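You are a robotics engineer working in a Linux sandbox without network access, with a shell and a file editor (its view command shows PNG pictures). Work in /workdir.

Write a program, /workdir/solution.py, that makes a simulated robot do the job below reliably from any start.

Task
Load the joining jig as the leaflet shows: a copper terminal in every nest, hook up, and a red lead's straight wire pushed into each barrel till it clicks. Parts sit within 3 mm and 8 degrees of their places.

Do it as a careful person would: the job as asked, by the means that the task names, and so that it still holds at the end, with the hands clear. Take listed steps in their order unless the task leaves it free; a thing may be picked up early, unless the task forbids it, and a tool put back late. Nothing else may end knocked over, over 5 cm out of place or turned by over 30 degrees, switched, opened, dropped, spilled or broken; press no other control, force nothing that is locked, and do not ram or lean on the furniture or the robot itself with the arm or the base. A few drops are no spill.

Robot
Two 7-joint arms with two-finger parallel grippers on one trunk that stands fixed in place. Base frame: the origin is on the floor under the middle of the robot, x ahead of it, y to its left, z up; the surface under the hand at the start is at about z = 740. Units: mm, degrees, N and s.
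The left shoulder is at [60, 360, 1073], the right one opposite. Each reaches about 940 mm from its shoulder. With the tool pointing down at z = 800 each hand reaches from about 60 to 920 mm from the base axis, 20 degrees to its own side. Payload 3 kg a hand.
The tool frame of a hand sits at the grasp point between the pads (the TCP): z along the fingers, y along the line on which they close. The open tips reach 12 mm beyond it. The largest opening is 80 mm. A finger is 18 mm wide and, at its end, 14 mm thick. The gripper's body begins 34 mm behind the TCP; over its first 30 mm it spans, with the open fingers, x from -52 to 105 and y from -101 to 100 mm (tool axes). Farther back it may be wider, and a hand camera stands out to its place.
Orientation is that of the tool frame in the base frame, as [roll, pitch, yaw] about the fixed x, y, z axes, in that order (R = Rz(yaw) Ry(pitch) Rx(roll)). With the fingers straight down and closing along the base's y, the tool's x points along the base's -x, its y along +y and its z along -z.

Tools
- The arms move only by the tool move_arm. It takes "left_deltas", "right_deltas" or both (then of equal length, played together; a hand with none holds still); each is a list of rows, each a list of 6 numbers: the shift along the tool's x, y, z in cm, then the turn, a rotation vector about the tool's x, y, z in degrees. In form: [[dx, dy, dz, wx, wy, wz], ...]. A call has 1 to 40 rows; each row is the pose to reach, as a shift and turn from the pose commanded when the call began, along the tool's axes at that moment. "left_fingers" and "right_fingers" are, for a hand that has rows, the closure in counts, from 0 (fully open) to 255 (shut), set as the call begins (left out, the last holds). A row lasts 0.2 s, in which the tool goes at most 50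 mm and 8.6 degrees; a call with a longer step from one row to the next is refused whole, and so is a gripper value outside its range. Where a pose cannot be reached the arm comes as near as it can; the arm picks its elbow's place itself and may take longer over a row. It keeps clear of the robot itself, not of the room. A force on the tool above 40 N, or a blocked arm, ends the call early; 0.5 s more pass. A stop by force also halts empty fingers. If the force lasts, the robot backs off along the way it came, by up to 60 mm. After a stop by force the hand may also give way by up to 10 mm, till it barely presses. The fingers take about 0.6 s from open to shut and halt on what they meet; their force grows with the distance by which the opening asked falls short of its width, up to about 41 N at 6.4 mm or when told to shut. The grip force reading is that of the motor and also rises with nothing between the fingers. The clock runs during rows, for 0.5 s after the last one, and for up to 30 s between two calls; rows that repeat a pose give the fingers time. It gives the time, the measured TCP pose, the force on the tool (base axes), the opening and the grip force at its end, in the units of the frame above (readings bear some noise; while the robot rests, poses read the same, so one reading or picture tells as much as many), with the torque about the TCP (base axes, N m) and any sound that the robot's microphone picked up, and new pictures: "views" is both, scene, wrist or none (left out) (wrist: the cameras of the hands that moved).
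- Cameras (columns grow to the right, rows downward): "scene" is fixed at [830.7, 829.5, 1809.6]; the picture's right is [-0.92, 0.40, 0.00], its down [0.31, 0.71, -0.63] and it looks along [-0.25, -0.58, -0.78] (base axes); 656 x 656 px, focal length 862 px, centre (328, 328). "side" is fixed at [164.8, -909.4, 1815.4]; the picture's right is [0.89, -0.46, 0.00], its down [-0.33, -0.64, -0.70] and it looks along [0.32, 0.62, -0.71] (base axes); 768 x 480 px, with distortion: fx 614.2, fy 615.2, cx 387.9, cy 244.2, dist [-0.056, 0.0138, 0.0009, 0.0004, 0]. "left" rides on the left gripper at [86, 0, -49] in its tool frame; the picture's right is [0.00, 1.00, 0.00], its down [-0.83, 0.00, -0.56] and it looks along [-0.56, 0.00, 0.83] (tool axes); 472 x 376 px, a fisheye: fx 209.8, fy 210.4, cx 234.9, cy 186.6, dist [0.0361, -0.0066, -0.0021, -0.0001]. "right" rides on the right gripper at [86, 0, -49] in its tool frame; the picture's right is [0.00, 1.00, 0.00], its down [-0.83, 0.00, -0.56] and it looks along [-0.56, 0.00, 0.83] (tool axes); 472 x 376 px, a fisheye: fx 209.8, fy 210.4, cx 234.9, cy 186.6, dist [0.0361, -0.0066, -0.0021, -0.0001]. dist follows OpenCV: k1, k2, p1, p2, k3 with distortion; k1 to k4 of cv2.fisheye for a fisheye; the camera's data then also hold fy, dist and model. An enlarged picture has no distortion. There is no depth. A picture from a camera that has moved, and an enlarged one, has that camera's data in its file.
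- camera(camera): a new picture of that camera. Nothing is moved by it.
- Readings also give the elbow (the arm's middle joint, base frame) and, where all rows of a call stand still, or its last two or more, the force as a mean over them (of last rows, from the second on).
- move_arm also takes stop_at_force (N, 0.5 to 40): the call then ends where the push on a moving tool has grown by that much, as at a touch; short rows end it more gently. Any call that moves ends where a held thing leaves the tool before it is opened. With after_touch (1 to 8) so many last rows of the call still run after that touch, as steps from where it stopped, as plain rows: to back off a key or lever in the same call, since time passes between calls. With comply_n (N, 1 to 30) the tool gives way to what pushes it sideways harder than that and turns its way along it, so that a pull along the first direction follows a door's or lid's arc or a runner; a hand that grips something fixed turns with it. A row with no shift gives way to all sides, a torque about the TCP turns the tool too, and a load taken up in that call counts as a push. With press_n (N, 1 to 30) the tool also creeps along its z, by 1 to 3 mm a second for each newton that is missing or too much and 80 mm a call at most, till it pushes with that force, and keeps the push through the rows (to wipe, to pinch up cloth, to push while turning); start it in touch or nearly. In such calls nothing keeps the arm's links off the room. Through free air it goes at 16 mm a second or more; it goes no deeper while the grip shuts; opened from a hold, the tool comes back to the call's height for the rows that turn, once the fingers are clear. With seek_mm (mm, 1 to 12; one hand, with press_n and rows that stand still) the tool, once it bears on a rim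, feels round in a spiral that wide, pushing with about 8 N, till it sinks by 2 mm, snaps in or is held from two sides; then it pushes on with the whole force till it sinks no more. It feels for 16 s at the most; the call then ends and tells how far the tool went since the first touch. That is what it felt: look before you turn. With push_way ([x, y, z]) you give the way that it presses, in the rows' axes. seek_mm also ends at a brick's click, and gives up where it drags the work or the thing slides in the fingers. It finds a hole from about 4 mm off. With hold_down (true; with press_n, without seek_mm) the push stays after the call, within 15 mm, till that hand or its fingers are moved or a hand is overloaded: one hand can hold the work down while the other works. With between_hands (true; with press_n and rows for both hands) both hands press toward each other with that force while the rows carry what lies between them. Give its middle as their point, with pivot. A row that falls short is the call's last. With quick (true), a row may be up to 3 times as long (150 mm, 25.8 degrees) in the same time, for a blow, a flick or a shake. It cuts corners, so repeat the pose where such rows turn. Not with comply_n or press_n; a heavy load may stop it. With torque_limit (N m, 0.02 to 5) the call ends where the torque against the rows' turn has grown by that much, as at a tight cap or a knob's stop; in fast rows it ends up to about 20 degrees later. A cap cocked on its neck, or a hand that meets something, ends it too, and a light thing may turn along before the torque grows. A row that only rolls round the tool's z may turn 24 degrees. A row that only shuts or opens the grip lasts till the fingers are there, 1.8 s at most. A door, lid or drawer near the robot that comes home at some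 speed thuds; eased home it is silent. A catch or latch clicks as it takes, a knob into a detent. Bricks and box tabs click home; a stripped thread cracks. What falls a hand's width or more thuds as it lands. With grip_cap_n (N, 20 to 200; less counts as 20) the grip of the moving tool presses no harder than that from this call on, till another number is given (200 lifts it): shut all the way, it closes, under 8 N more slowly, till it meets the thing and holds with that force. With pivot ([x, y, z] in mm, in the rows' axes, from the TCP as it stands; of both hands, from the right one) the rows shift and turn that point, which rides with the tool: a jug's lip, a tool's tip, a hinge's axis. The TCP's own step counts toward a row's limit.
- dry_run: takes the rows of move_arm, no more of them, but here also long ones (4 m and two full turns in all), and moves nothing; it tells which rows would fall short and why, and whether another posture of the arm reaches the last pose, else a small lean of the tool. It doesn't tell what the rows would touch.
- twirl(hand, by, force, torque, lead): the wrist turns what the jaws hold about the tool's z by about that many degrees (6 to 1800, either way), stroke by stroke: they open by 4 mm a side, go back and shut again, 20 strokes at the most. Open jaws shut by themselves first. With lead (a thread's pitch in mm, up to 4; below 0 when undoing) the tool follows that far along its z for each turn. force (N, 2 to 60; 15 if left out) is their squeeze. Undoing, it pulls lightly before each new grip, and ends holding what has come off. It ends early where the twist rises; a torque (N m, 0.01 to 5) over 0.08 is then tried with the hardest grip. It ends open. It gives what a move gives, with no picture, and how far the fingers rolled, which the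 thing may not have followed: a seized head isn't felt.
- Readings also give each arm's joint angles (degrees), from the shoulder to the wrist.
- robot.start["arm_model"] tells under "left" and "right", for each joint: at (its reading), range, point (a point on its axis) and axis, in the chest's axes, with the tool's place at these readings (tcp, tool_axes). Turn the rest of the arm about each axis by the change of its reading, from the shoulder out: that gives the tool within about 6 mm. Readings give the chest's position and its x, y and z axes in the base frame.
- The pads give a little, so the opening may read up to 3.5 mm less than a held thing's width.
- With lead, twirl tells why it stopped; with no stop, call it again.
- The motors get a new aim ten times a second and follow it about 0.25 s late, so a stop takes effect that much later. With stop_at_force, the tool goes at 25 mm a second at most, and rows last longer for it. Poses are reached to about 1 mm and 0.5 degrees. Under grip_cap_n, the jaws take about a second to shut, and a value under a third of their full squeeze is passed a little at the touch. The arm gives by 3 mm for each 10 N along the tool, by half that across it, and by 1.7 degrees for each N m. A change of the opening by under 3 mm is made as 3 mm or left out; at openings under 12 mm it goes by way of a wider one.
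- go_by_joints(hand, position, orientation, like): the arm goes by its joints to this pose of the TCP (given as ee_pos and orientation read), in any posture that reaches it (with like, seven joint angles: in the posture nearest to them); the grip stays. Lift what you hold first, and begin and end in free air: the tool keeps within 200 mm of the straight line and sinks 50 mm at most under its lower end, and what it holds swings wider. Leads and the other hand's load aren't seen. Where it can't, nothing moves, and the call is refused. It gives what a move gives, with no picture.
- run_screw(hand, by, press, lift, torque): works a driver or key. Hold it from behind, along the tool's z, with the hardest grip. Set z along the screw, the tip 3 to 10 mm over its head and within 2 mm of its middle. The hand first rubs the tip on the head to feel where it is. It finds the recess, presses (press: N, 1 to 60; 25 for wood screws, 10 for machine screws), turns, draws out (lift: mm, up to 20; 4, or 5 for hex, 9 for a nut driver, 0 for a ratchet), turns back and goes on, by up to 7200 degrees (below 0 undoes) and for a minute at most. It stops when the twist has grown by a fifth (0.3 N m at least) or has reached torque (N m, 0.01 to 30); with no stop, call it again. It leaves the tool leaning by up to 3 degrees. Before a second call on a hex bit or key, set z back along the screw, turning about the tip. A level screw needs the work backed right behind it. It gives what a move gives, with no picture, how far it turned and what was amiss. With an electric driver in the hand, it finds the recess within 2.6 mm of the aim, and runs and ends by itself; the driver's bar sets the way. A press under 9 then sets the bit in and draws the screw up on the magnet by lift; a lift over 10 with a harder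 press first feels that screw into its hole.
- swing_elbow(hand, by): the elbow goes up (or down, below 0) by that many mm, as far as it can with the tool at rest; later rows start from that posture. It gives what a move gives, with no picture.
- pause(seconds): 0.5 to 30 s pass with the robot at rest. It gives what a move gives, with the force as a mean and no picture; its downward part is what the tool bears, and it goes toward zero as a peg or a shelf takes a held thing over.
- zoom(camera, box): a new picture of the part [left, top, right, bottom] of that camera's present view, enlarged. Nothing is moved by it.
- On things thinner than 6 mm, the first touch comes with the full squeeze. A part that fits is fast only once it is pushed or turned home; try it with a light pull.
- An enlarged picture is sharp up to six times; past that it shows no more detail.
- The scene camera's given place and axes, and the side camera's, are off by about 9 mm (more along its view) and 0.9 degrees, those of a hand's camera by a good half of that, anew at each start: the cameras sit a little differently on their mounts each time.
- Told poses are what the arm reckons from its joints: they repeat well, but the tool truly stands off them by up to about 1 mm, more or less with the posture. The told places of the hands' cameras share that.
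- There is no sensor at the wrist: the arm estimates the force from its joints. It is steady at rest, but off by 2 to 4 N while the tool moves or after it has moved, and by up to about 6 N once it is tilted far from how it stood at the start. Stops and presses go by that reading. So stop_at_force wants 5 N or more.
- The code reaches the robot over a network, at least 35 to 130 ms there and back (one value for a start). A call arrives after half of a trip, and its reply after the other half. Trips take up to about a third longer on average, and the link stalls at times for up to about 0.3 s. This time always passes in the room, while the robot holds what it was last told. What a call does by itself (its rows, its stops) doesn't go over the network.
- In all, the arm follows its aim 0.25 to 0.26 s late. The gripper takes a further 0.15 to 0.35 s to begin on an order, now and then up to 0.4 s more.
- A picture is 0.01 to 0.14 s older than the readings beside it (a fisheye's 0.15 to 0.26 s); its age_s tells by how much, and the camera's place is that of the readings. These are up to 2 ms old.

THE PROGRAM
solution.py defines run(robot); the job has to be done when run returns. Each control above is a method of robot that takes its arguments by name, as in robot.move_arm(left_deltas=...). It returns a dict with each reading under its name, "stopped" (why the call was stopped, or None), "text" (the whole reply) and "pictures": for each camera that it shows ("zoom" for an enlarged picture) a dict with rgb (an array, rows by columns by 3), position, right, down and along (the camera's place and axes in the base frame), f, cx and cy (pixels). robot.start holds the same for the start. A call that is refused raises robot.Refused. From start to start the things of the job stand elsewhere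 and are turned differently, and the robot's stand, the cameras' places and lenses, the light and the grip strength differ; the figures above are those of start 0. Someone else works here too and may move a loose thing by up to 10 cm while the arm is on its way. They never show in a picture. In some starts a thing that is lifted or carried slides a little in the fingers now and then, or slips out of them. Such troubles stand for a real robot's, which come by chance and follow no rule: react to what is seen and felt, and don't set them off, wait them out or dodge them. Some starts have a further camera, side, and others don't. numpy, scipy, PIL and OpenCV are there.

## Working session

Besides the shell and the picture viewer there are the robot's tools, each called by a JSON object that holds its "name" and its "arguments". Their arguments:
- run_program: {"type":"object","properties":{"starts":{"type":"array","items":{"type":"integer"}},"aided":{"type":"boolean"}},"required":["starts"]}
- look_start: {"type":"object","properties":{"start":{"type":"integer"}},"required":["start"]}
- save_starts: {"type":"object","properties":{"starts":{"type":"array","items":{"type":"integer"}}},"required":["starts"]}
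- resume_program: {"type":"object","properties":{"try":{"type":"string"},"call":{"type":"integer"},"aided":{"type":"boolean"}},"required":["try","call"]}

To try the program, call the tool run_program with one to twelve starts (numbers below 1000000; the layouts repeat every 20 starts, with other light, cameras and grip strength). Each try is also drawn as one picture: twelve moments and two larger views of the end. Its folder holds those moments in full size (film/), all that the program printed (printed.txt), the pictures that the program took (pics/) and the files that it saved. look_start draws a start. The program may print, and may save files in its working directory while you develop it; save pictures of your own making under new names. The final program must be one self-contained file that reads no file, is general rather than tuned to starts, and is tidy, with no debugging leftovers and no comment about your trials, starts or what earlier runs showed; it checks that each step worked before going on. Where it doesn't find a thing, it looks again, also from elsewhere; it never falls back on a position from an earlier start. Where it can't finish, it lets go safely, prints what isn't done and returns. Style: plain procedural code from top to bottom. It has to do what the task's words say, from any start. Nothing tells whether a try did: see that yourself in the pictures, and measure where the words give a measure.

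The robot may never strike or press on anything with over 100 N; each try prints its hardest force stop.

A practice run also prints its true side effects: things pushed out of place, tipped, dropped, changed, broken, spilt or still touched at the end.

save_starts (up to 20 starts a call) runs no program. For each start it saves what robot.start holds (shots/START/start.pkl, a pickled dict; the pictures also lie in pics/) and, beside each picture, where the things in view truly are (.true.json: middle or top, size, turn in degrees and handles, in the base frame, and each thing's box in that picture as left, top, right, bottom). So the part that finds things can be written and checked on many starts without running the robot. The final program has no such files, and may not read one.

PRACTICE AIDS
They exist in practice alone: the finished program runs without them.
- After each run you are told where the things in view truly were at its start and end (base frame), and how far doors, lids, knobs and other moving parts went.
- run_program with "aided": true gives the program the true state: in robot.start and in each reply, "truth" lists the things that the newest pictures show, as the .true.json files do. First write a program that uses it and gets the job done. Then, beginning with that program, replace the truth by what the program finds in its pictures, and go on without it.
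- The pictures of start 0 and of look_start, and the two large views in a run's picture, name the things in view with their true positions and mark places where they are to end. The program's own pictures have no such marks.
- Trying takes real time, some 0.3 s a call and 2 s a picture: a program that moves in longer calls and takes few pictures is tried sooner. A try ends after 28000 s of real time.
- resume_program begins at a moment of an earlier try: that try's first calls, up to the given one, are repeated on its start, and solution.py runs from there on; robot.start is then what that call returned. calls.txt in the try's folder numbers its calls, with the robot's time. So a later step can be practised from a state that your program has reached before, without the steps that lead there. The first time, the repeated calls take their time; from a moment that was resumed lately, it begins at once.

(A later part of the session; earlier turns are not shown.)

```bash
cd /workdir && cat src/70_job.py
```

```text
# ---------------------------------------------------------------- taking and setting down

RELEASE_OPENING = 21.0
WALL_RUN = 3.5
LEAD_RUN = 18.0


def sweep(S, hand, view):
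    """Examine whatever the picture shows that was not known. True if there was anything."""
    spots = [spot for spot in strangers(S, view) if in_picture(view, spot + block((-8, 8), (-8, 8), [0]))]
    for spot in spots:
        examine(S, hand, spot)
    return bool(spots)


def sight_part(S, hand, part):
    """From above the grasp, measure the part anew. False if things are not as they were."""
    view = look_at(S, hand, part.pose[:3, 3], 50)
    if sweep(S, hand, view) or not any(other is part for other in S.loose):
        return False
    sights = [(view, obstructions(S, view, part))]
    found = refine(S, sights, part.kind, part.pose)
    match = overlap(sights, part.kind, found.pose)
    dev_log('sight_part', part.kind.name, found.shift.round(2), 'roll', numbers(found.pose)[5].round(1), round(found.support, 2), round(match, 2))  #DEV
    # A part in shade may never show all of its outline, so less is asked each time that it is found here again.
    doubt = np.clip(misses(S, part.pose) - 1, 0, 2)
    if found.support < 0.6 - 0.12 * doubt or match < 0.65 - 0.05 * doubt:
        forget(S, part)
        return False
    roll = numbers(part.pose)[5]
    if part.kind is LEAD and abs(wrapped(numbers(found.pose)[5] - roll)) < 14:
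        part.pose = with_roll(found.pose, roll)
    else:
        part.pose, part.gauged = found.pose, part.kind is TERMINAL
    return True


def take(S, plan):
    """Pick the planned part up; the grasp counts as missed till the part is put down. False to plan anew."""
    hand, part, grasp = plan.hand, plan.part, plan.grasp
    goal = take_pose(S, hand, part, grasp, height_map(S, part))
    S.missed.append(goal)
    planned_roll = roll_of(part.kind, part.pose)
    travel(S, hand, raised(goal, HOVER), opening=grasp.opening)
    if not sight_part(S, hand, part):
        return False
    goal = take_pose(S, hand, part, grasp, height_map(S, part))
    if goal is None or (abs(roll_of(part.kind, part.pose) - planned_roll) > 4 if plan.station is None
                        else not is_ready(S, part)):
        return False
    move(S, hand, [raised(goal, 17)])
    trim(S, hand, 0.7)
    height = lower(S, hand, goal, 9, step=6)
    if 0.7 < height < 2:
        height = lower(S, hand, raised(goal, 0.3 - height), 9) + 0.3 - height
    forget(S, part)
    if height > 2:
        raise Trouble(f'the fingers met something beside a {part.kind.name}')
    move(S, hand, [], opening=0)
    if abs(width(S, hand) - (LENGTH[part.kind.name] if grasp.endwise else 12.0)) > 4.5:
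        raise Trouble(f'the fingers did not close on a {part.kind.name}')
    S.held = holding(part, grasp, told(S, hand))
    S.held.width = width(S, hand)
    if part.kind is LEAD:
        withdraw(S, hand, part.pose)
    return True


def withdraw(S, hand, T):
    """If the wire of the lead that was taken at T is in a barrel, draw it out before the lead is lifted."""
    x, y, _ = apply(inv(S.jig) @ T, (33.3, 0, 0))
    for station in S.loaded[TERMINAL.name]:
        if abs(y - STATIONS[station]) < 4 and 2 < x < 21 and abs(numbers(inv(S.jig) @ T)[3]) < 15:
            S.joined.discard(station)
            move(S, hand, [along(S.aim[hand], S.jig[:3, 0], -x - 8)], step=3)


def measure_held(S, view):
    """Measure how the part lies in the fingers. False if it cannot be made out."""
    kind, hand = S.held.kind, view.grip
    sights = [(view, silhouette(view, hand_shape(view.opening), hand) | parts_mask(view, seated_parts(S), 1))]
    start, pads = hand @ S.held.pose, hand @ pose(z=3 - TIP)
    reaches = (3, 2, 1.5, 1, 0.7, 0.5)
    found = fit(sights, layers_of(kind), start, pads, (2, 0.5, 1, 0.7, 12, 1), reaches)
    if found.support < 0.75:
        slips = [np.array([x, 0, 0, 0, pitch, 0.0]) for x, pitch in product((-6, 0, 6), (-40, -20, 0, 20, 40))]
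        fits = [fit(sights, layers_of(kind), start, pads, (8, 0.5, 3, 0.7, 30, 1), reaches, slip) for slip in slips]
        found = max(fits + [found], key=lambda found: found.support)
    dev_log('held', kind.name, found.shift.round(2), round(found.support, 2))  #DEV
    if found.support < 0.45:
        return False
    if norm(found.shift[:3]) < 4 and abs(found.shift[4]) < 3.5:
        # A small shift is taken to lie across the line of sight, as the picture says little about depth.
        found = fit(sights, layers_of(kind), start, pads @ pose(pitch=34), (0.15, 0.3, 3, 0.2, 0.15, 0.3), reaches)
        dev_log('held tight', kind.name, found.shift.round(2), round(found.support, 2))  #DEV
    S.held.pose = inv(hand) @ found.pose
    return True


def let_go(S, hand, opening):
    held, S.held = S.held, None
    S.last_seen = (told(S, hand) @ held.pose)[:3, 3]
    move(S, hand, [], opening=opening)
    move(S, hand, [raised(S.aim[hand], HOVER)], step=12)


def set_down(S, hand, receivers, y):
    """Lay the held part on a clear spot of the table, and list it there."""
    held = S.held
    for rest in range(5, -1, -1):
        goal = find_spot(S, hand, held, receivers, y, height_map(S))
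        if goal is None:
            goal = find_spot(S, hand, held, HANDS, y, height_map(S))
        if goal is None:
            S.unknown = []
            raise Trouble(f'no clear spot was found for a {held.kind.name}')
        before = held.pose
        spot = (goal @ before)[:3, 3]
        travel(S, hand, raised(goal, HOVER + 8))
        view = look_at(S, hand, spot + (0, 0, 15), 55)
        seen = measure_held(S, view)
        blocked = [other for other in strangers(S, view) if norm(other - spot) < 55 and seen and rest]
        S.unknown += blocked
        if not blocked and is_near(held.pose, before, 3, 3):
            break
    move(S, hand, [raised(goal, 6 if seen else 25)])
    lower(S, hand, raised(goal, -5), 6, step=2.5)
    lying = told(S, hand) @ held.pose
    let_go(S, hand, held.opening)
    part = SimpleNamespace(kind=held.kind, pose=resting(held.kind, levelled(lying), S.table),
                           relays=held.source.relays + 1, gauged=held.kind is TERMINAL or is_ready(S, held.source))
    if abs(numbers(lying)[5]) > 12 or not seen:
        examine(S, hand, lying[:3, 3])
    else:
        S.loose.append(part)
        sight_part(S, hand, part)


# ---------------------------------------------------------------- loading a station

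def arrive(S, hand, station, back):
    """Bring the held part over its station and measure both. Gives the hand's pose that seats it, and the jig's."""
    kind, jig = S.held.kind, S.jig_for[hand]
    hover = raised(seat(jig, kind, station) @ pose(-back) @ inv(S.held.pose), 17)
    before = along(hover, jig[:3, 0], -95 - apply(inv(jig), hover[:3, 3])[0])
    travel(S, hand, hover, via=[] if norm(S.aim[hand][:3, 3] - hover[:3, 3]) < 40 else [before])
    view = look_at(S, hand, apply(jig, (-5 - back / 2, STATIONS[station], 5)), 58)
    seen = measure_held(S, view)
    if not seen or not fingers_fit(kind, S.held.pose) or abs(numbers(view.grip @ S.held.pose)[4]) > 12:
        raise Trouble(f'the {kind.name} has moved in the fingers')
    strays = [spot for spot in strangers(S, view) if over_jig(S, spot)]
    if any(abs(apply(inv(jig), spot)[1] - STATIONS[station]) < 45 for spot in strays):
        raise Trouble(f'something lies in the way at station {station + 1}')
    jig = local_jig(S, view, station)
    return seat(jig, kind, station) @ inv(S.held.pose), jig


def local_jig(S, view, station):
    """The jig's pose as the arm reckons it in its present posture."""
    narrow = (1, 1, 0.5, 0.3, 0.1, 0.1), (2, 1.5, 1.2)
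    wide = (3, 3, 1, 0.5, 0.2, 0.2), (4, 3, 2, 1.5, 1.2)
    fits = []
    for slack, reaches in (narrow, wide):
        if not fits or fits[0].support < 0.9:
            fits.append(fit_jig(S, view, S.jig_for[view.hand], (0, STATIONS[station], 0), slack,
                                (JIG_BY_COLOUR, reaches), (JIG_BY_EDGES, (0.7, 0.5, 0.4))))
    found = fits[-1] if fits[-1].support > fits[0].support + 0.04 else fits[0]
    dev_log('local_jig', station, found.shift.round(2), round(found.support, 2))  #DEV
    if found.support < 0.45:
        raise Trouble(f'station {station + 1} could not be made out')
    return found.pose


def sits_right(S, view, jig, kind, station):
    """Whether the picture shows a part of this kind on its seat in the station."""
    place = seat(jig, kind, station)
    others = [(other, seat(jig, other, k)) for other in KINDS for k in S.loaded[other.name]
              if other is not kind or k != station]
    sights = [(view, hand_mask(view) | parts_mask(view, others, 0.5))]
    found = fit(sights, layers_of(kind), place, place, (3, 1.5, 0.5, 5, 2.5, 5), (2.5, 1.5, 1, 0.7, 0.5))
    match = overlap(sights, kind, found.pose)
    dev_log('sits', kind.name, station, found.shift.round(2), round(found.support, 2), round(match, 2))  #DEV
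    return found.support > 0.5 and match > 0.6 and is_near(found.pose, place, *SEAT_TOLERANCE)


def confirm(S, hand, kind, station):
    """Look at a part that has just been let go, and list it as loaded."""
    S.loaded[kind.name].add(station)
    view = look_at(S, hand, seat(S.jig_for[hand], kind, station)[:3, 3], 55)
    if not sits_right(S, view, local_jig(S, view, station), kind, station):
        raise Trouble(f'the {kind.name} does not sit right in station {station + 1}')


def bed_down(S, hand, goal):
    """Lower the held part from over the goal till it lies on the jig. Gives the pose in which it barely bears."""
    move(S, hand, [raised(goal, 8)], step=10)
    trim(S, hand, 0.7)
    height = lower(S, hand, raised(goal, -2), 8) - 2
    dev_log('bed_down', round(height, 2))  #DEV
    return raised(goal, height) if height < 5.5 else None


def place_terminal(S, hand, station):
    """Lower the terminal short of its place, slide its hook up to the nest's end wall, and let it down there."""
    for _ in range(3):
        home, jig = arrive(S, hand, station, 0)
        way = jig[:3, 0]
        start = bed_down(S, hand, along(home, way, -WALL_RUN))
        if start is not None:
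            start = raised(start, 0.5)
            move(S, hand, [start, along(start, way, 2 * WALL_RUN)], step=1.5, stop_at_force=9)
            run = (told(S, hand) - start)[:3, 3] @ way
            S.aim[hand] = along(start, way, run)
            lower(S, hand, raised(along(start, way, run - 0.3), -3.5), 6, step=1.5)
            dev_log('wall at', round(run - WALL_RUN, 2), 'drop', round((start - told(S, hand))[2, 3], 2))  #DEV
            if (told(S, hand) - home)[2, 3] < 4.5:
                let_go(S, hand, RELEASE_OPENING)
                return confirm(S, hand, TERMINAL, station)
        dev_log('RETRY terminal', station, loud=True)  #DEV
    raise Trouble(f'the terminal did not go down into nest {station + 1}')


def push_home(S, hand, home, way):
    """Push in small steps past the pose at which the lead is home, till it clicks. Ends with the push eased."""
    idle = force(S, hand) @ way
    for beyond in np.arange(0, 17, 1.5):
        if S.clicked:
            break
        move(S, hand, [along(home, way, beyond)], step=1.5)
        advance = (told(S, hand) - home)[:3, 3] @ way
        dev_log('push', beyond, round(advance, 2), round(idle - force(S, hand) @ way, 1), S.clicked)  #DEV
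        if advance > 5 or idle - force(S, hand) @ way > 31:
            break
    ahead = (S.aim[hand] - told(S, hand))[:3, 3] @ way
    move(S, hand, [along(S.aim[hand], way, 0.3 - ahead)], step=3)


def insert_lead(S, hand, station):
    """Lay the lead between the rails, slide its wire into the barrel and push till it clicks."""
    for _ in range(3):
        home, jig = arrive(S, hand, station, LEAD_RUN)
        way = jig[:3, 0]
        start = bed_down(S, hand, along(home, way, -LEAD_RUN))
        S.clicked = False
        if start is not None:
            home = raised(along(start, way, LEAD_RUN), -0.3)
            if move(S, hand, [raised(start, -0.3), along(home, way, -4)], step=3, stop_at_force=14):
                push_home(S, hand, home, way)
            if S.clicked:
                S.joined.add(station)
                let_go(S, hand, RELEASE_OPENING)
                return confirm(S, hand, LEAD, station)
            move(S, hand, [start], step=5, stop_at_force=25)
        dev_log('RETRY lead', station, loud=True)  #DEV
    raise Trouble(f'the lead did not click into barrel {station + 1}')


def inspect(S, station):
    """Look at a station from the side, and strike out the parts that do not sit right."""
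    kinds = [kind for kind in KINDS if station in S.loaded[kind.name]]
    for hand in sorted(HANDS, key=lambda hand: hand != S.working) if kinds else ():
        spot = apply(S.jig_for[hand], (0, STATIONS[station], 5))
        T = next(viewpoints(S, hand, spot, [-20 * SIDE[hand]], [170]), None)
        if T is not None:
            travel(S, hand, T, opening=80)
            view = look_at(S, hand, spot, 62)
            jig = local_jig(S, view, station)
            for kind in kinds:
                if not sits_right(S, view, jig, kind, station):
                    S.loaded[kind.name].remove(station)
                    S.last_seen = spot
            return


# ---------------------------------------------------------------- the job

ORDER = [(TERMINAL, 0), (LEAD, 0), *product(KINDS, range(1, len(STATIONS)))]
ROUNDS, TRIES, STEPS, MOST_TROUBLES = 3, 7, 12, 45


def load(S, kind, station):
    """Get one part into one station, by as many steps as it takes."""
    for _ in range(STEPS):
        if missing(S) > S.lost:
            survey(S, closely=True)
        if station in S.loaded[kind.name] or (kind is LEAD and station not in S.loaded[TERMINAL.name]):
            return
        for part in S.loose:
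            if part.kind is kind and not part.gauged and is_upright(S, part, 50):
                gauge(S, part)
        plan = plan_step(S, kind, station)
        if not plan:
            return
        dev_log('PLAN', kind.name, station, plan.hand, numbers(plan.part.pose).round(0), 'direct' if plan.station is not None else 'relay', {k: v for k, v in vars(plan.grasp).items() if k in ('point', 'turn', 'pitch', 'roll', 'opening')})  #DEV
        if not take(S, plan):
            continue
        if plan.station is None:
            set_down(S, plan.hand, plan.receivers, plan.y)
        elif kind is TERMINAL:
            place_terminal(S, plan.hand, station)
        else:
            insert_lead(S, plan.hand, station)
        S.missed.pop()


def recover(S):
    """After a step that failed: empty the hand, and see again what is where on the jig."""
    hand = S.working
    if hand is not None and S.aim[hand][2, 3] < S.table + 70:
        if S.held is None:
            move(S, hand, [], opening=max(width(S, hand) + 9, RELEASE_OPENING))
        move(S, hand, [raised(S.aim[hand], HOVER)], step=12)
    place = S.aim[hand][:3, 3] if S.held else S.last_seen
    y = apply(inv(S.jig), place)[1] if place is not None else 0
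    if S.held:
        set_down(S, hand, HANDS, y)
    if hand is not None and is_wound_up(S, hand):
        park(S, hand)
    for station, other in enumerate(STATIONS):
        if place is not None and over_jig(S, place, 60) and abs(other - y) < 70:
            inspect(S, station)
    S.troubled = False


def persist(S, step, *arguments):
    """Try a step till it goes through, putting things in order after each trouble. False if it never does."""
    for _ in range(min(TRIES, MOST_TROUBLES - S.troubles)):
        try:
            if S.troubled:
                recover(S)
            step(S, *arguments)
            return True
        except Trouble as trouble:
            print(f'Trouble: {trouble}.')
            dev_trouble(S, step.__name__, *[getattr(a, 'name', a) for a in arguments], trouble)  #DEV
            S.troubled, S.troubles = True, S.troubles + 1
    return False


def retire(S):
    """Leave the hands empty and clear of the work."""
    hand = S.working
    try:
        if S.held:
            lower(S, hand, raised(S.aim[hand], S.table - S.aim[hand][2, 3]), 6)
            let_go(S, hand, S.held.opening)
        if hand is not None:
            park(S, hand)
    except Trouble as trouble:
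        print(f'Trouble: {trouble}.')


def run(robot):
    S = begin(robot)
    if persist(S, park, 'right') and all(persist(S, calibrate, hand) for hand in HANDS):
        persist(S, survey, False)
        for _ in range(ROUNDS):
            for kind, station in ORDER:
                persist(S, load, kind, station)
            for station in reversed(range(len(STATIONS))):
                persist(S, inspect, station)
            if all(station in S.loaded[kind.name] for kind, station in ORDER):
                break
            S.lost, S.missed = 0, []
    retire(S)
    for kind in KINDS:
        empty = [station + 1 for station in range(len(STATIONS)) if station not in S.loaded[kind.name]]
        print(f'Not done: no {kind.name} seated in stations {empty}.' if empty else f'Every {kind.name} is seated.')
```

```bash
cd /workdir && cat src/30_vision.py src/40_setup.py
```

```text
# ---------------------------------------------------------------- pictures

WARM = -0.13


def camera_pose(picture):
    T = np.eye(4)
    axes = np.array([picture['right'], picture['down'], picture['along']], float).T
    T[:3, :3], T[:3, 3] = Rotation.from_matrix(axes).as_matrix(), picture['position']
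    return T


def make_view(S, hand, picture):
    """A picture with its camera and its colour maps.

    'cool' is high on the table, lower on the jig's plate, zero on grey and below zero on copper and red.
    'flat' is the same without the shades of copper, whose steps would pass for an outline.
    'dull' is lowest on what is bright and grey, which shows bare wire on any ground.
    """
    rgb = cv2.GaussianBlur(picture['rgb'].astype(np.float32), (0, 0), 0.8)
    red, green, blue = cv2.split(rgb)
    cyan = (green + blue) / 2
    cool = (cyan - red) / (cyan + red + 10)
    return SimpleNamespace(
        hand=hand, grip=told(S, hand), opening=width(S, hand), told=camera_pose(picture),
        eye=camera_pose(picture) @ S.mount[hand], f=picture['f'], size=cool.shape, rgb=rgb,
        centre=np.array([picture['cx'], picture['cy']]) - 0.5, cool=cool, warm=cool < WARM,
        flat=np.maximum(cool, -0.22), dull=abs(cool) - 0.2 * np.log(cyan + red + 20))


def zoom(S, hand, middle, half):
    """An enlarged, undistorted picture of a square in the hand camera's view."""
    size = np.array(S.lens[hand]['rgb'].shape[1::-1])
    half = min(half, size.min() / 2)
    middle = np.clip(middle, half, size - half)
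    box = [float(v) for v in (*(middle - half), *(middle + half))]
    reply = S.robot.zoom(camera=hand, box=box)
    dev_picture(S, hand, reply['pictures']['zoom'], reply.get('truth'))  #DEV
    return make_view(S, hand, reply['pictures']['zoom'])


def look_wide(S, hand):
    lens = S.lens[hand]
    return zoom(S, hand, np.array([lens['cx'], lens['cy'] - 0.12 * lens['f']]), 0.66 * lens['f'])


def look_at(S, hand, point, radius):
    lens = S.lens[hand]
    ray = apply(inv(told(S, hand) @ S.bracket[hand] @ S.mount[hand]), point)
    off_axis = max(math.hypot(ray[0], ray[1]), 1e-6)
    angle = math.atan2(off_axis, ray[2])
    bent = angle * (1 + sum(k * angle ** (2 * n + 2) for n, k in enumerate(lens['dist'])))
    middle = np.array([lens['cx'], lens['cy']]) + lens['f'] * bent * ray[:2] / off_axis
    return zoom(S, hand, middle, lens['f'] * math.atan(radius / norm(ray)))


def viewpoint(S, hand, point, yaw, distance, pitch=0.0):
    """The pose of the hand from which its camera has the point in the middle of its view."""
    T = pose(yaw=yaw, pitch=pitch)
    T[:3, 3] = point - apply(T @ S.bracket[hand], (0, 0, distance))
    return T


def project(view, points):
    """The pixels and the depths of points of the base frame."""
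    local = (points - view.eye[:3, 3]) @ view.eye[:3, :3]
    return view.centre + view.f * local[..., :2] / np.maximum(local[..., 2:], 1.0), local[..., 2]


def on_plane(view, pixel, height):
    ray = view.eye[:3, :3] @ np.append((pixel - view.centre) / view.f, 1.0)
    return view.eye[:3, 3] + ray * (height - view.eye[2, 3]) / min(ray[2], -1e-3)


def pixels_per_mm(view, point):
    return view.f / max(project(view, point)[1], 20.0)


def hulls(view, shape, T):
    """For each piece in view, the corners on its outline and their pixels, in order."""
    found = []
    for piece in shape:
        pixels, depths = project(view, apply(T, piece))
        if depths.min() > 8 and (pixels.max(axis=0) > 0).all() and (pixels.min(axis=0) < view.size[::-1]).all():
            order = cv2.convexHull(pixels.astype(np.float32), returnPoints=False)[:, 0]
            found.append((piece[order], pixels[order]))
    return found


def filled(view, polygons):
    mask = np.zeros(view.size, np.uint8)
    for _, pixels in polygons:
        cv2.fillConvexPoly(mask, np.round(pixels * 16).astype(np.int32), 1, shift=4)
    return mask > 0


def silhouette(view, shape, T):
    return filled(view, hulls(view, shape, T))


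def grown(mask, radius):
    size = 2 * max(int(round(radius)), 1) + 1
    return cv2.dilate(mask.astype(np.uint8), cv2.getStructuringElement(cv2.MORPH_ELLIPSE, (size, size))) > 0


def hand_mask(view):
    return grown(silhouette(view, hand_shape(view.opening), view.grip), view.f / 130)


def parts_mask(view, parts, margin):
    mask = np.zeros(view.size, bool)
    for kind, T in parts:
        shown = silhouette(view, kind.body + kind.wires, T)
        if shown.any():
            mask |= grown(shown, 1 + margin * pixels_per_mm(view, T[:3, 3]))
    return mask


def held_parts(S, view):
    return [(S.held.kind, view.grip @ S.held.pose)] if S.held else []


# ---------------------------------------------------------------- fitting shapes to pictures

def outline(view, shape, T, hidden):
    """Points along the visible outline of a shape: where they are, their pixels and the outward normals."""
    polygons = hulls(view, shape, T)
    if not polygons:
        return np.zeros((0, 3)), np.zeros((0, 2)), np.zeros((0, 2))
    a, pa = (np.vstack([polygon[k] for polygon in polygons]) for k in (0, 1))
    b, pb = (np.vstack([np.roll(polygon[k], -1, axis=0) for polygon in polygons]) for k in (0, 1))
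    lengths = np.maximum(norm(pb - pa, axis=1), 1e-6)
    ends = np.cumsum(np.minimum(lengths, 1000))
    marks = np.arange(1.0, ends[-1], 3.0)
    edge = np.searchsorted(ends, marks)
    back = (ends[edge] - marks) / np.minimum(lengths[edge], 1000)
    points = apply(T, b[edge] + (a - b)[edge] * back[:, None])
    normals = ((pb - pa) / lengths[:, None])[edge][:, ::-1] * (1, -1)
    pixels = project(view, points)[0]
    keep = ((pixels > 5) & (pixels < np.array(view.size[::-1]) - 6)).all(axis=1)
    points, pixels, normals = points[keep], pixels[keep], normals[keep]
    column, row = np.round(pixels + 2 * normals).astype(int).T
    keep = ~(filled(view, polygons) | hidden)[row, column]
    return points[keep], pixels[keep], normals[keep]


def find_edges(image, pixels, normals, reach):
    """How far along each normal a map steps up, or a colour picture changes, and by how much."""
    offsets = np.arange(-math.ceil(reach) - 2.0, math.ceil(reach) + 2.1, 0.5)
    profile = 0
    for aside in (-1.5, 0, 1.5):
        probes = (pixels + aside * normals[:, ::-1] * (-1, 1))[:, None] + normals[:, None] * offsets[:, None]
        profile += cv2.remap(image, probes.astype(np.float32), None, cv2.INTER_LINEAR, borderMode=cv2.BORDER_REPLICATE)
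    if image.ndim == 3:
        steps, offsets = norm(profile[:, 4:] - profile[:, :-4], axis=2) / 3, offsets[2:-2]
    else:
        steps, offsets = (profile[:, 6:] - profile[:, :-6]) / 3, offsets[3:-3]
    before, here, after = steps[:, :-2], steps[:, 1:-1], steps[:, 2:]
    nearness = np.exp(-0.5 * (offsets[1:-1] / (0.7 * reach)) ** 2)
    merit = np.maximum(here, 0) * (here >= before) * (here >= after) * nearness
    best = np.arange(len(pixels)), merit.argmax(axis=1)
    curve = np.minimum(before[best] - 2 * here[best] + after[best], -1e-6)
    offset = offsets[1:-1][best[1]] + np.clip(0.25 * (before[best] - after[best]) / curve, -0.5, 0.5)
    return offset, here[best] * (merit[best] > 0)


def fit(sights, layers, start, frame, slack, reaches, shift=np.zeros(6)):
    """Move a thing from its start pose till its outline lies on the edges in the pictures.

    sights: (view, mask of what is hidden) pairs. layers: (shape, name of the map, contrast expected), the
    nearer first. slack: how far the thing may be off along and about the frame's axes. reaches: how far
    edges are sought in each round. Gives the pose, its covariance and the share of the outline that was found.
    """
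    stiffness = np.diag(1 / np.square(slack))
    T = frame @ pose(*shift) @ inv(frame) @ start
    for reach in reaches:
        normal_matrix, pull = stiffness.copy(), -stiffness @ shift
        local, found, sought = inv(frame @ pose(*shift)), 0, 0
        for view, hidden in sights:
            for shape, channel, contrast in layers:
                points, pixels, normals = outline(view, shape, T, hidden)
                if len(layers) > 1:
                    hidden = hidden | grown(silhouette(view, shape, T), 2)
                if len(points) == 0:
                    continue
                scale = view.f / project(view, points)[1]
                offset, step = find_edges(getattr(view, channel), pixels, normals, max(reach * np.median(scale), 2.0))
                miss = offset / scale
                noise = 0.15 + 0.4 / scale
                trust = np.clip(2 * step / contrast - 0.5, 0, 1)
                straying = miss / np.maximum(0.6 * reach, 1.5 * noise)
                weight = trust / (1 + straying ** 2) ** 2 / noise ** 2 / (1 + scale)
                outward = np.c_[normals, -((pixels - view.centre) * normals).sum(axis=1) / view.f]
                outward = outward @ (local @ view.eye)[:3, :3].T
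                jacobian = np.c_[outward, np.radians(np.cross(apply(local, points), outward))[:, ::-1]]
                normal_matrix += jacobian.T @ (jacobian * weight[:, None])
                pull += jacobian.T @ (weight * miss)
                found += (trust * (abs(miss) < 0.25 + 2 * noise)).sum()
                sought += len(points)
        shift = shift + np.linalg.solve(normal_matrix, pull)
        T = frame @ pose(*shift) @ inv(frame) @ start
    dev_fit(sights, layers, T, found / max(sought, 20))  #DEV
    return SimpleNamespace(pose=T, shift=shift, covariance=inv(normal_matrix), support=found / max(sought, 20))


def layers_of(kind):
    return [(kind.body, 'cool', 0.15), (WIRE_GLINT, 'dull', 0.12)] if kind.wires else [(kind.body, 'flat', 0.15)]


PLATE_BY_COLOUR = [(PLATE, 'cool', 0.08)]
JIG_BY_COLOUR = [(FITTINGS, 'cool', 0.06)] + PLATE_BY_COLOUR
JIG_BY_EDGES = [(FITTINGS, 'rgb', 14.0), (PLATE, 'rgb', 14.0)]


def fit_jig(S, view, start, spot, slack, *stages):
    """Fit the jig in stages of (layers, reaches), turning about a spot in its own frame, with parts masked out."""
    parts = seated_parts(S) + held_parts(S, view) + [(part.kind, part.pose) for part in S.loose]
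    hidden = hand_mask(view) | parts_mask(view, parts, 1.2) | grown(view.warm, 2)
    found = SimpleNamespace(shift=np.zeros(6))
    for layers, reaches in stages:
        found = fit([(view, hidden)], layers, start, start @ pose(*spot), slack, reaches, found.shift)
    return found


# ---------------------------------------------------------------- finding the jig and the easel

PLAN_STEP = 2.0


def plan_view(view, height):
    """The picture laid flat on a level plane: 1 where it is not the table's green, -1 where it is, 0 if unseen."""
    x, y = np.meshgrid(*(corner + np.arange(0, size, PLAN_STEP) for corner, size in zip(MAP_CORNER, MAP_SIZE)),
                       indexing='ij')
    pixels, depths = project(view, np.stack([x, y, np.full(x.shape, height)], axis=-1))
    seen = ~hand_mask(view)
    green = np.median(view.cool[seen & (view.cool > 0.18)])
    foreign = np.clip((0.68 * green - view.cool) / (0.15 * green), -1, 1) * seen
    return cv2.remap(foreign.astype(np.float32), pixels.astype(np.float32), None, cv2.INTER_LINEAR) * (depths > 50)


def find_patch(plan, inner, outer, height, yaws=np.arange(-30, 30.1, 1.5)):
    """The pose at which a rectangle is not green and the rest of a larger one is, and a score up to 1."""
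    x, y = np.meshgrid(*2 * [np.arange(-130, 131) * PLAN_STEP], indexing='ij')
    best = (-1.0, None)
    for yaw in yaws:
        ahead, aside = (row[0] * x + row[1] * y for row in pose(yaw=-yaw)[:2])
        inside, around = ((ahead > near) & (ahead < far) & (abs(aside) < half) for near, far, half in (inner, outer))
        around &= ~inside
        kernel = (inside / inside.sum() - around / around.sum()) / 2
        score = cv2.filter2D(plan, -1, kernel.astype(np.float32), borderType=cv2.BORDER_CONSTANT)
        cell = np.unravel_index(score.argmax(), score.shape)
        if score[cell] > best[0]:
            best = (score[cell], pose(*(MAP_CORNER + PLAN_STEP * np.array(cell)), height, yaw))
    return best


def find_plate(S, view, **options):
    (depth, half), top = PLATE_HALF, S.table + PLATE_THICKNESS
    inner, outer = (-depth, depth, half), (-depth - 20, depth + 20, half + 20)
    return find_patch(plan_view(view, top), inner, outer, top, **options)


def find_jig(S, view):
    """The fit of the jig in a picture of the whole table, or None."""
    score, jig = find_plate(S, view)
    found = fit_jig(S, view, jig, (0, 0, 0), (10, 10, 8, 3, 0.05, 0.5),
                    (PLATE_BY_COLOUR, (10, 7, 5, 3)), (JIG_BY_COLOUR, (3, 3, 2, 2)))
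    dev_log('find_jig', round(score, 2), numbers(found.pose).round(1), round(found.support, 2))  #DEV
    return found if score > 0.55 and found.support > 0.3 else None


def find_easel(S, view):
    """The pose of the middle of the leaflet's lower edge, or None."""
    plan = plan_view(view, S.table)
    plan[:int((S.jig[0, 3] + PLATE_HALF[0] + 25 - MAP_CORNER[0]) / PLAN_STEP)] = 0
    score, easel = find_patch(plan, (0, 16, EASEL_HALF_WIDTH), (-14, 16, EASEL_HALF_WIDTH + 45), S.table)
    dev_log('find_easel', round(score, 2), numbers(easel).round(1))  #DEV
    return easel if score > 0.6 else None


# ---------------------------------------------------------------- calibrating a hand's camera on the jig

def solve_mount(S, hand, sightings, touch=None):
    """Find how the camera truly sits on the hand, and where the jig is as this arm reckons."""
    jitter = np.diag(np.square([0.3, 0.3, 0.4, 0.08, 0.1, 0.1]))
    whiteners = [inv(np.linalg.cholesky(sighting.covariance + jitter)) for sighting in sightings]

    def misfit(values):
        mount, jig = pose(*values[:6]), pose(*values[6:])
        errors = [values[:6] / (6, 6, 6, 0.6, 0.6, 0.6), values[10:] / 0.06,
                  [(values[8] - TABLE_HEIGHT - PLATE_THICKNESS) / 4]]
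        for sighting, whitener in zip(sightings, whiteners):
            seen, spot = sighting.view.told @ mount @ sighting.seen, pose(*sighting.spot)
            errors.append(whitener @ numbers(inv(seen @ spot) @ jig @ spot))
        if touch is not None:
            errors.append([apply(inv(jig), touch)[2] / 0.1])
        return np.concatenate(errors)

    values = least_squares(misfit, np.r_[numbers(S.mount[hand]), numbers(S.jig)], loss='soft_l1', f_scale=1.5).x
    S.mount[hand], S.jig = pose(*values[:6]), pose(*values[6:])
    S.table = S.jig[2, 3] - PLATE_THICKNESS
    for sighting in sightings:
        sighting.view.eye = sighting.view.told @ S.mount[hand]
    dev_log('mount', hand, values.round(2), 'misfit', np.abs(misfit(values)[9:]).max().round(1)); DEV.misfit = misfit(values)  #DEV


def sight_jig(S, view, spot, starts):
    """The best fit of the jig in a near view, from any of the start poses, as a sighting for solve_mount."""
    stages = [(PLATE_BY_COLOUR, (6, 4, 3, 2)), (JIG_BY_COLOUR, (2.5, 1.5, 1)), (JIG_BY_EDGES, (0.6, 0.5, 0.4))]
    fits = [fit_jig(S, view, start, spot, (8, 8, 8, 1.5, 1.5, 1.5), *stages[skipped:])
            for start in starts for skipped in (0, 1)]
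    found = max(fits, key=lambda found: found.support)
    dev_log('sight', (numbers(inv(S.jig @ pose(*spot)) @ found.pose @ pose(*spot))).round(2), [round(float(f.support), 2) for f in fits])  #DEV
    return SimpleNamespace(view=view, spot=spot, seen=inv(view.eye) @ found.pose, covariance=found.covariance,
                           support=found.support)


def touch_plate(S, hand, spot):
    """Set the fingertips lightly on the jig's plate and give the point that they touch."""
    top = levelled(S.jig @ pose(*spot, TIP))
    travel(S, hand, raised(top, 25), opening=5)
    move(S, hand, [raised(top, 8)], step=8, stop_at_force=10)
    idle = force(S, hand)[2]
    for height in np.arange(6, -9, -2.0):
        move(S, hand, [raised(top, height)], step=0.6)
        if told(S, hand)[2, 3] - S.aim[hand][2, 3] > 1 and force(S, hand)[2] - idle > 2.5:
            point = apply(told(S, hand), (0, 0, -TIP))
            move(S, hand, [raised(top, 25)])
            return point
    move(S, hand, [raised(top, 25)])
    raise Trouble("the jig's plate was not felt where it was seen")


def overview(S, hand, wanted):
    """Look over the whole table, from further places if need be, till wanted(view) finds something."""
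    for x, y, yaw in ((450, 30, 0), (400, 160, -12), (400, -100, 12), (520, 60, 0)):
        travel(S, hand, pose(x, y * SIDE[hand], S.table + 360, yaw * SIDE[hand], -12), opening=80)
        view = look_wide(S, hand)
        found = wanted(S, view)
        if found is not None:
            return view, found
    return None, None


def calibrate(S, hand):
    """Sight the jig from afar and from several sides nearby, and feel its height."""
    far_view, found = overview(S, hand, find_jig)
    if found is None:
        raise Trouble('the jig was not found')
    S.jig = found.pose
    far = SimpleNamespace(view=far_view, spot=(0, 0, 0), seen=inv(far_view.eye) @ found.pose,
                          covariance=np.diag(np.square([2, 1, 2, 0.3, 3, 1])))
    solve_mount(S, hand, [far])
    S.heights = fixed_heights(S)
    side, near = SIDE[hand], []
    for y, yaw, distance, pitch in ((150, 0, 210, 0), (150, 60, 170, 0), (40, -70, 170, 0), (120, 0, 200, -20),
                                    (140, 0, 135, 0)):
        spot = (0, y * side, 0)
        goal = viewpoint(S, hand, apply(S.jig, spot), yaw * side, distance, pitch)
        if spare_reach(S, hand, goal) > 5:
            travel(S, hand, goal)
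            view = look_at(S, hand, apply(S.jig, spot), 0.5 * distance)
            near.append(sight_jig(S, view, spot, [S.jig, find_plate(S, view, yaws=[numbers(S.jig)[3]])[1]]))
            solve_mount(S, hand, [far] + [sighting for sighting in near if sighting.support > 0.6])
    touch = touch_plate(S, hand, (-33, 189 * side))
    solve_mount(S, hand, [far] + [sighting for sighting in near if sighting.support > 0.6], touch)
    near = [sight_jig(S, sighting.view, sighting.spot, [S.jig]) for sighting in near]
    least = max(0.5, max((sighting.support for sighting in near), default=0) - 0.2)
    near = [sighting for sighting in near if sighting.support > least]
    if len(near) < 3:
        raise Trouble(f"the {hand} hand's camera could not be calibrated on the jig")
    solve_mount(S, hand, [far] + near, touch)
    S.jig_for[hand] = S.jig
    if S.easel is None:
        S.easel = find_easel(S, far_view)
    if S.easel is None:
        S.easel = overview(S, hand, find_easel)[1]
    S.heights = fixed_heights(S)
    if S.easel is not None:
        measure_easel(S, hand)


def measure_easel(S, hand):
    """Parts may lie close to the leaflet's stand, so look at its corner on this hand's side from nearby."""
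    corner = apply(S.easel, (15, (EASEL_HALF_WIDTH - 20) * SIDE[hand], 10))
    for T in list(viewpoints(S, hand, corner, [-30 * SIDE[hand], 0], (230, 280, 340)))[:1]:
        travel(S, hand, T, opening=80)
        view = look_at(S, hand, corner, 110)
        S.easel_sights.append((view, hand_mask(view) | grown(view.warm, 3)))
        found = fit(S.easel_sights, [(EASEL, 'cool', 0.15)], S.easel, S.easel, (8, 8, 0.1, 2, 0.02, 0.02),
                    (12, 8, 5, 3, 2, 1.5, 1))
        dev_log('easel', numbers(found.pose).round(1), found.shift.round(1), round(found.support, 2))  #DEV
        if found.support > 0.25:
            S.easel = found.pose
            S.heights = fixed_heights(S)


def begin(robot):
    """What the program knows and keeps track of."""
    S = SimpleNamespace(
        # The arms, their cameras and what the working hand holds.
        robot=robot, reply=robot.start, aim={}, lens={}, bracket={}, mount={}, shoulder={}, working=None, held=None,
        # The room; each arm has its own reckoning of the jig.
        table=TABLE_HEIGHT, jig=None, jig_for={}, easel=None, easel_sights=[],
        # Parts that lie about, spots that could not be made out, and how many parts were sought in vain.
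        loose=[], unknown=[], lost=0, last_seen=None,
        # The stations that hold a part of each kind, and those in which a lead has clicked.
        loaded={kind.name: set() for kind in KINDS}, joined=set(), clicked=False,
        # What has not worked so far.
        unreached={hand: [] for hand in HANDS}, missed=[], troubled=False, troubles=0)
    for hand in HANDS:
        S.aim[hand] = told(S, hand)
        S.lens[hand] = robot.start['pictures'][hand]
        S.bracket[hand] = inv(S.aim[hand]) @ camera_pose(S.lens[hand])
        S.mount[hand] = pose()
        S.shoulder[hand] = np.add(robot.start['chest position'], robot.start['arm_model'][hand]['point'][0])
    S.heights = fixed_heights(S)
    return S
```

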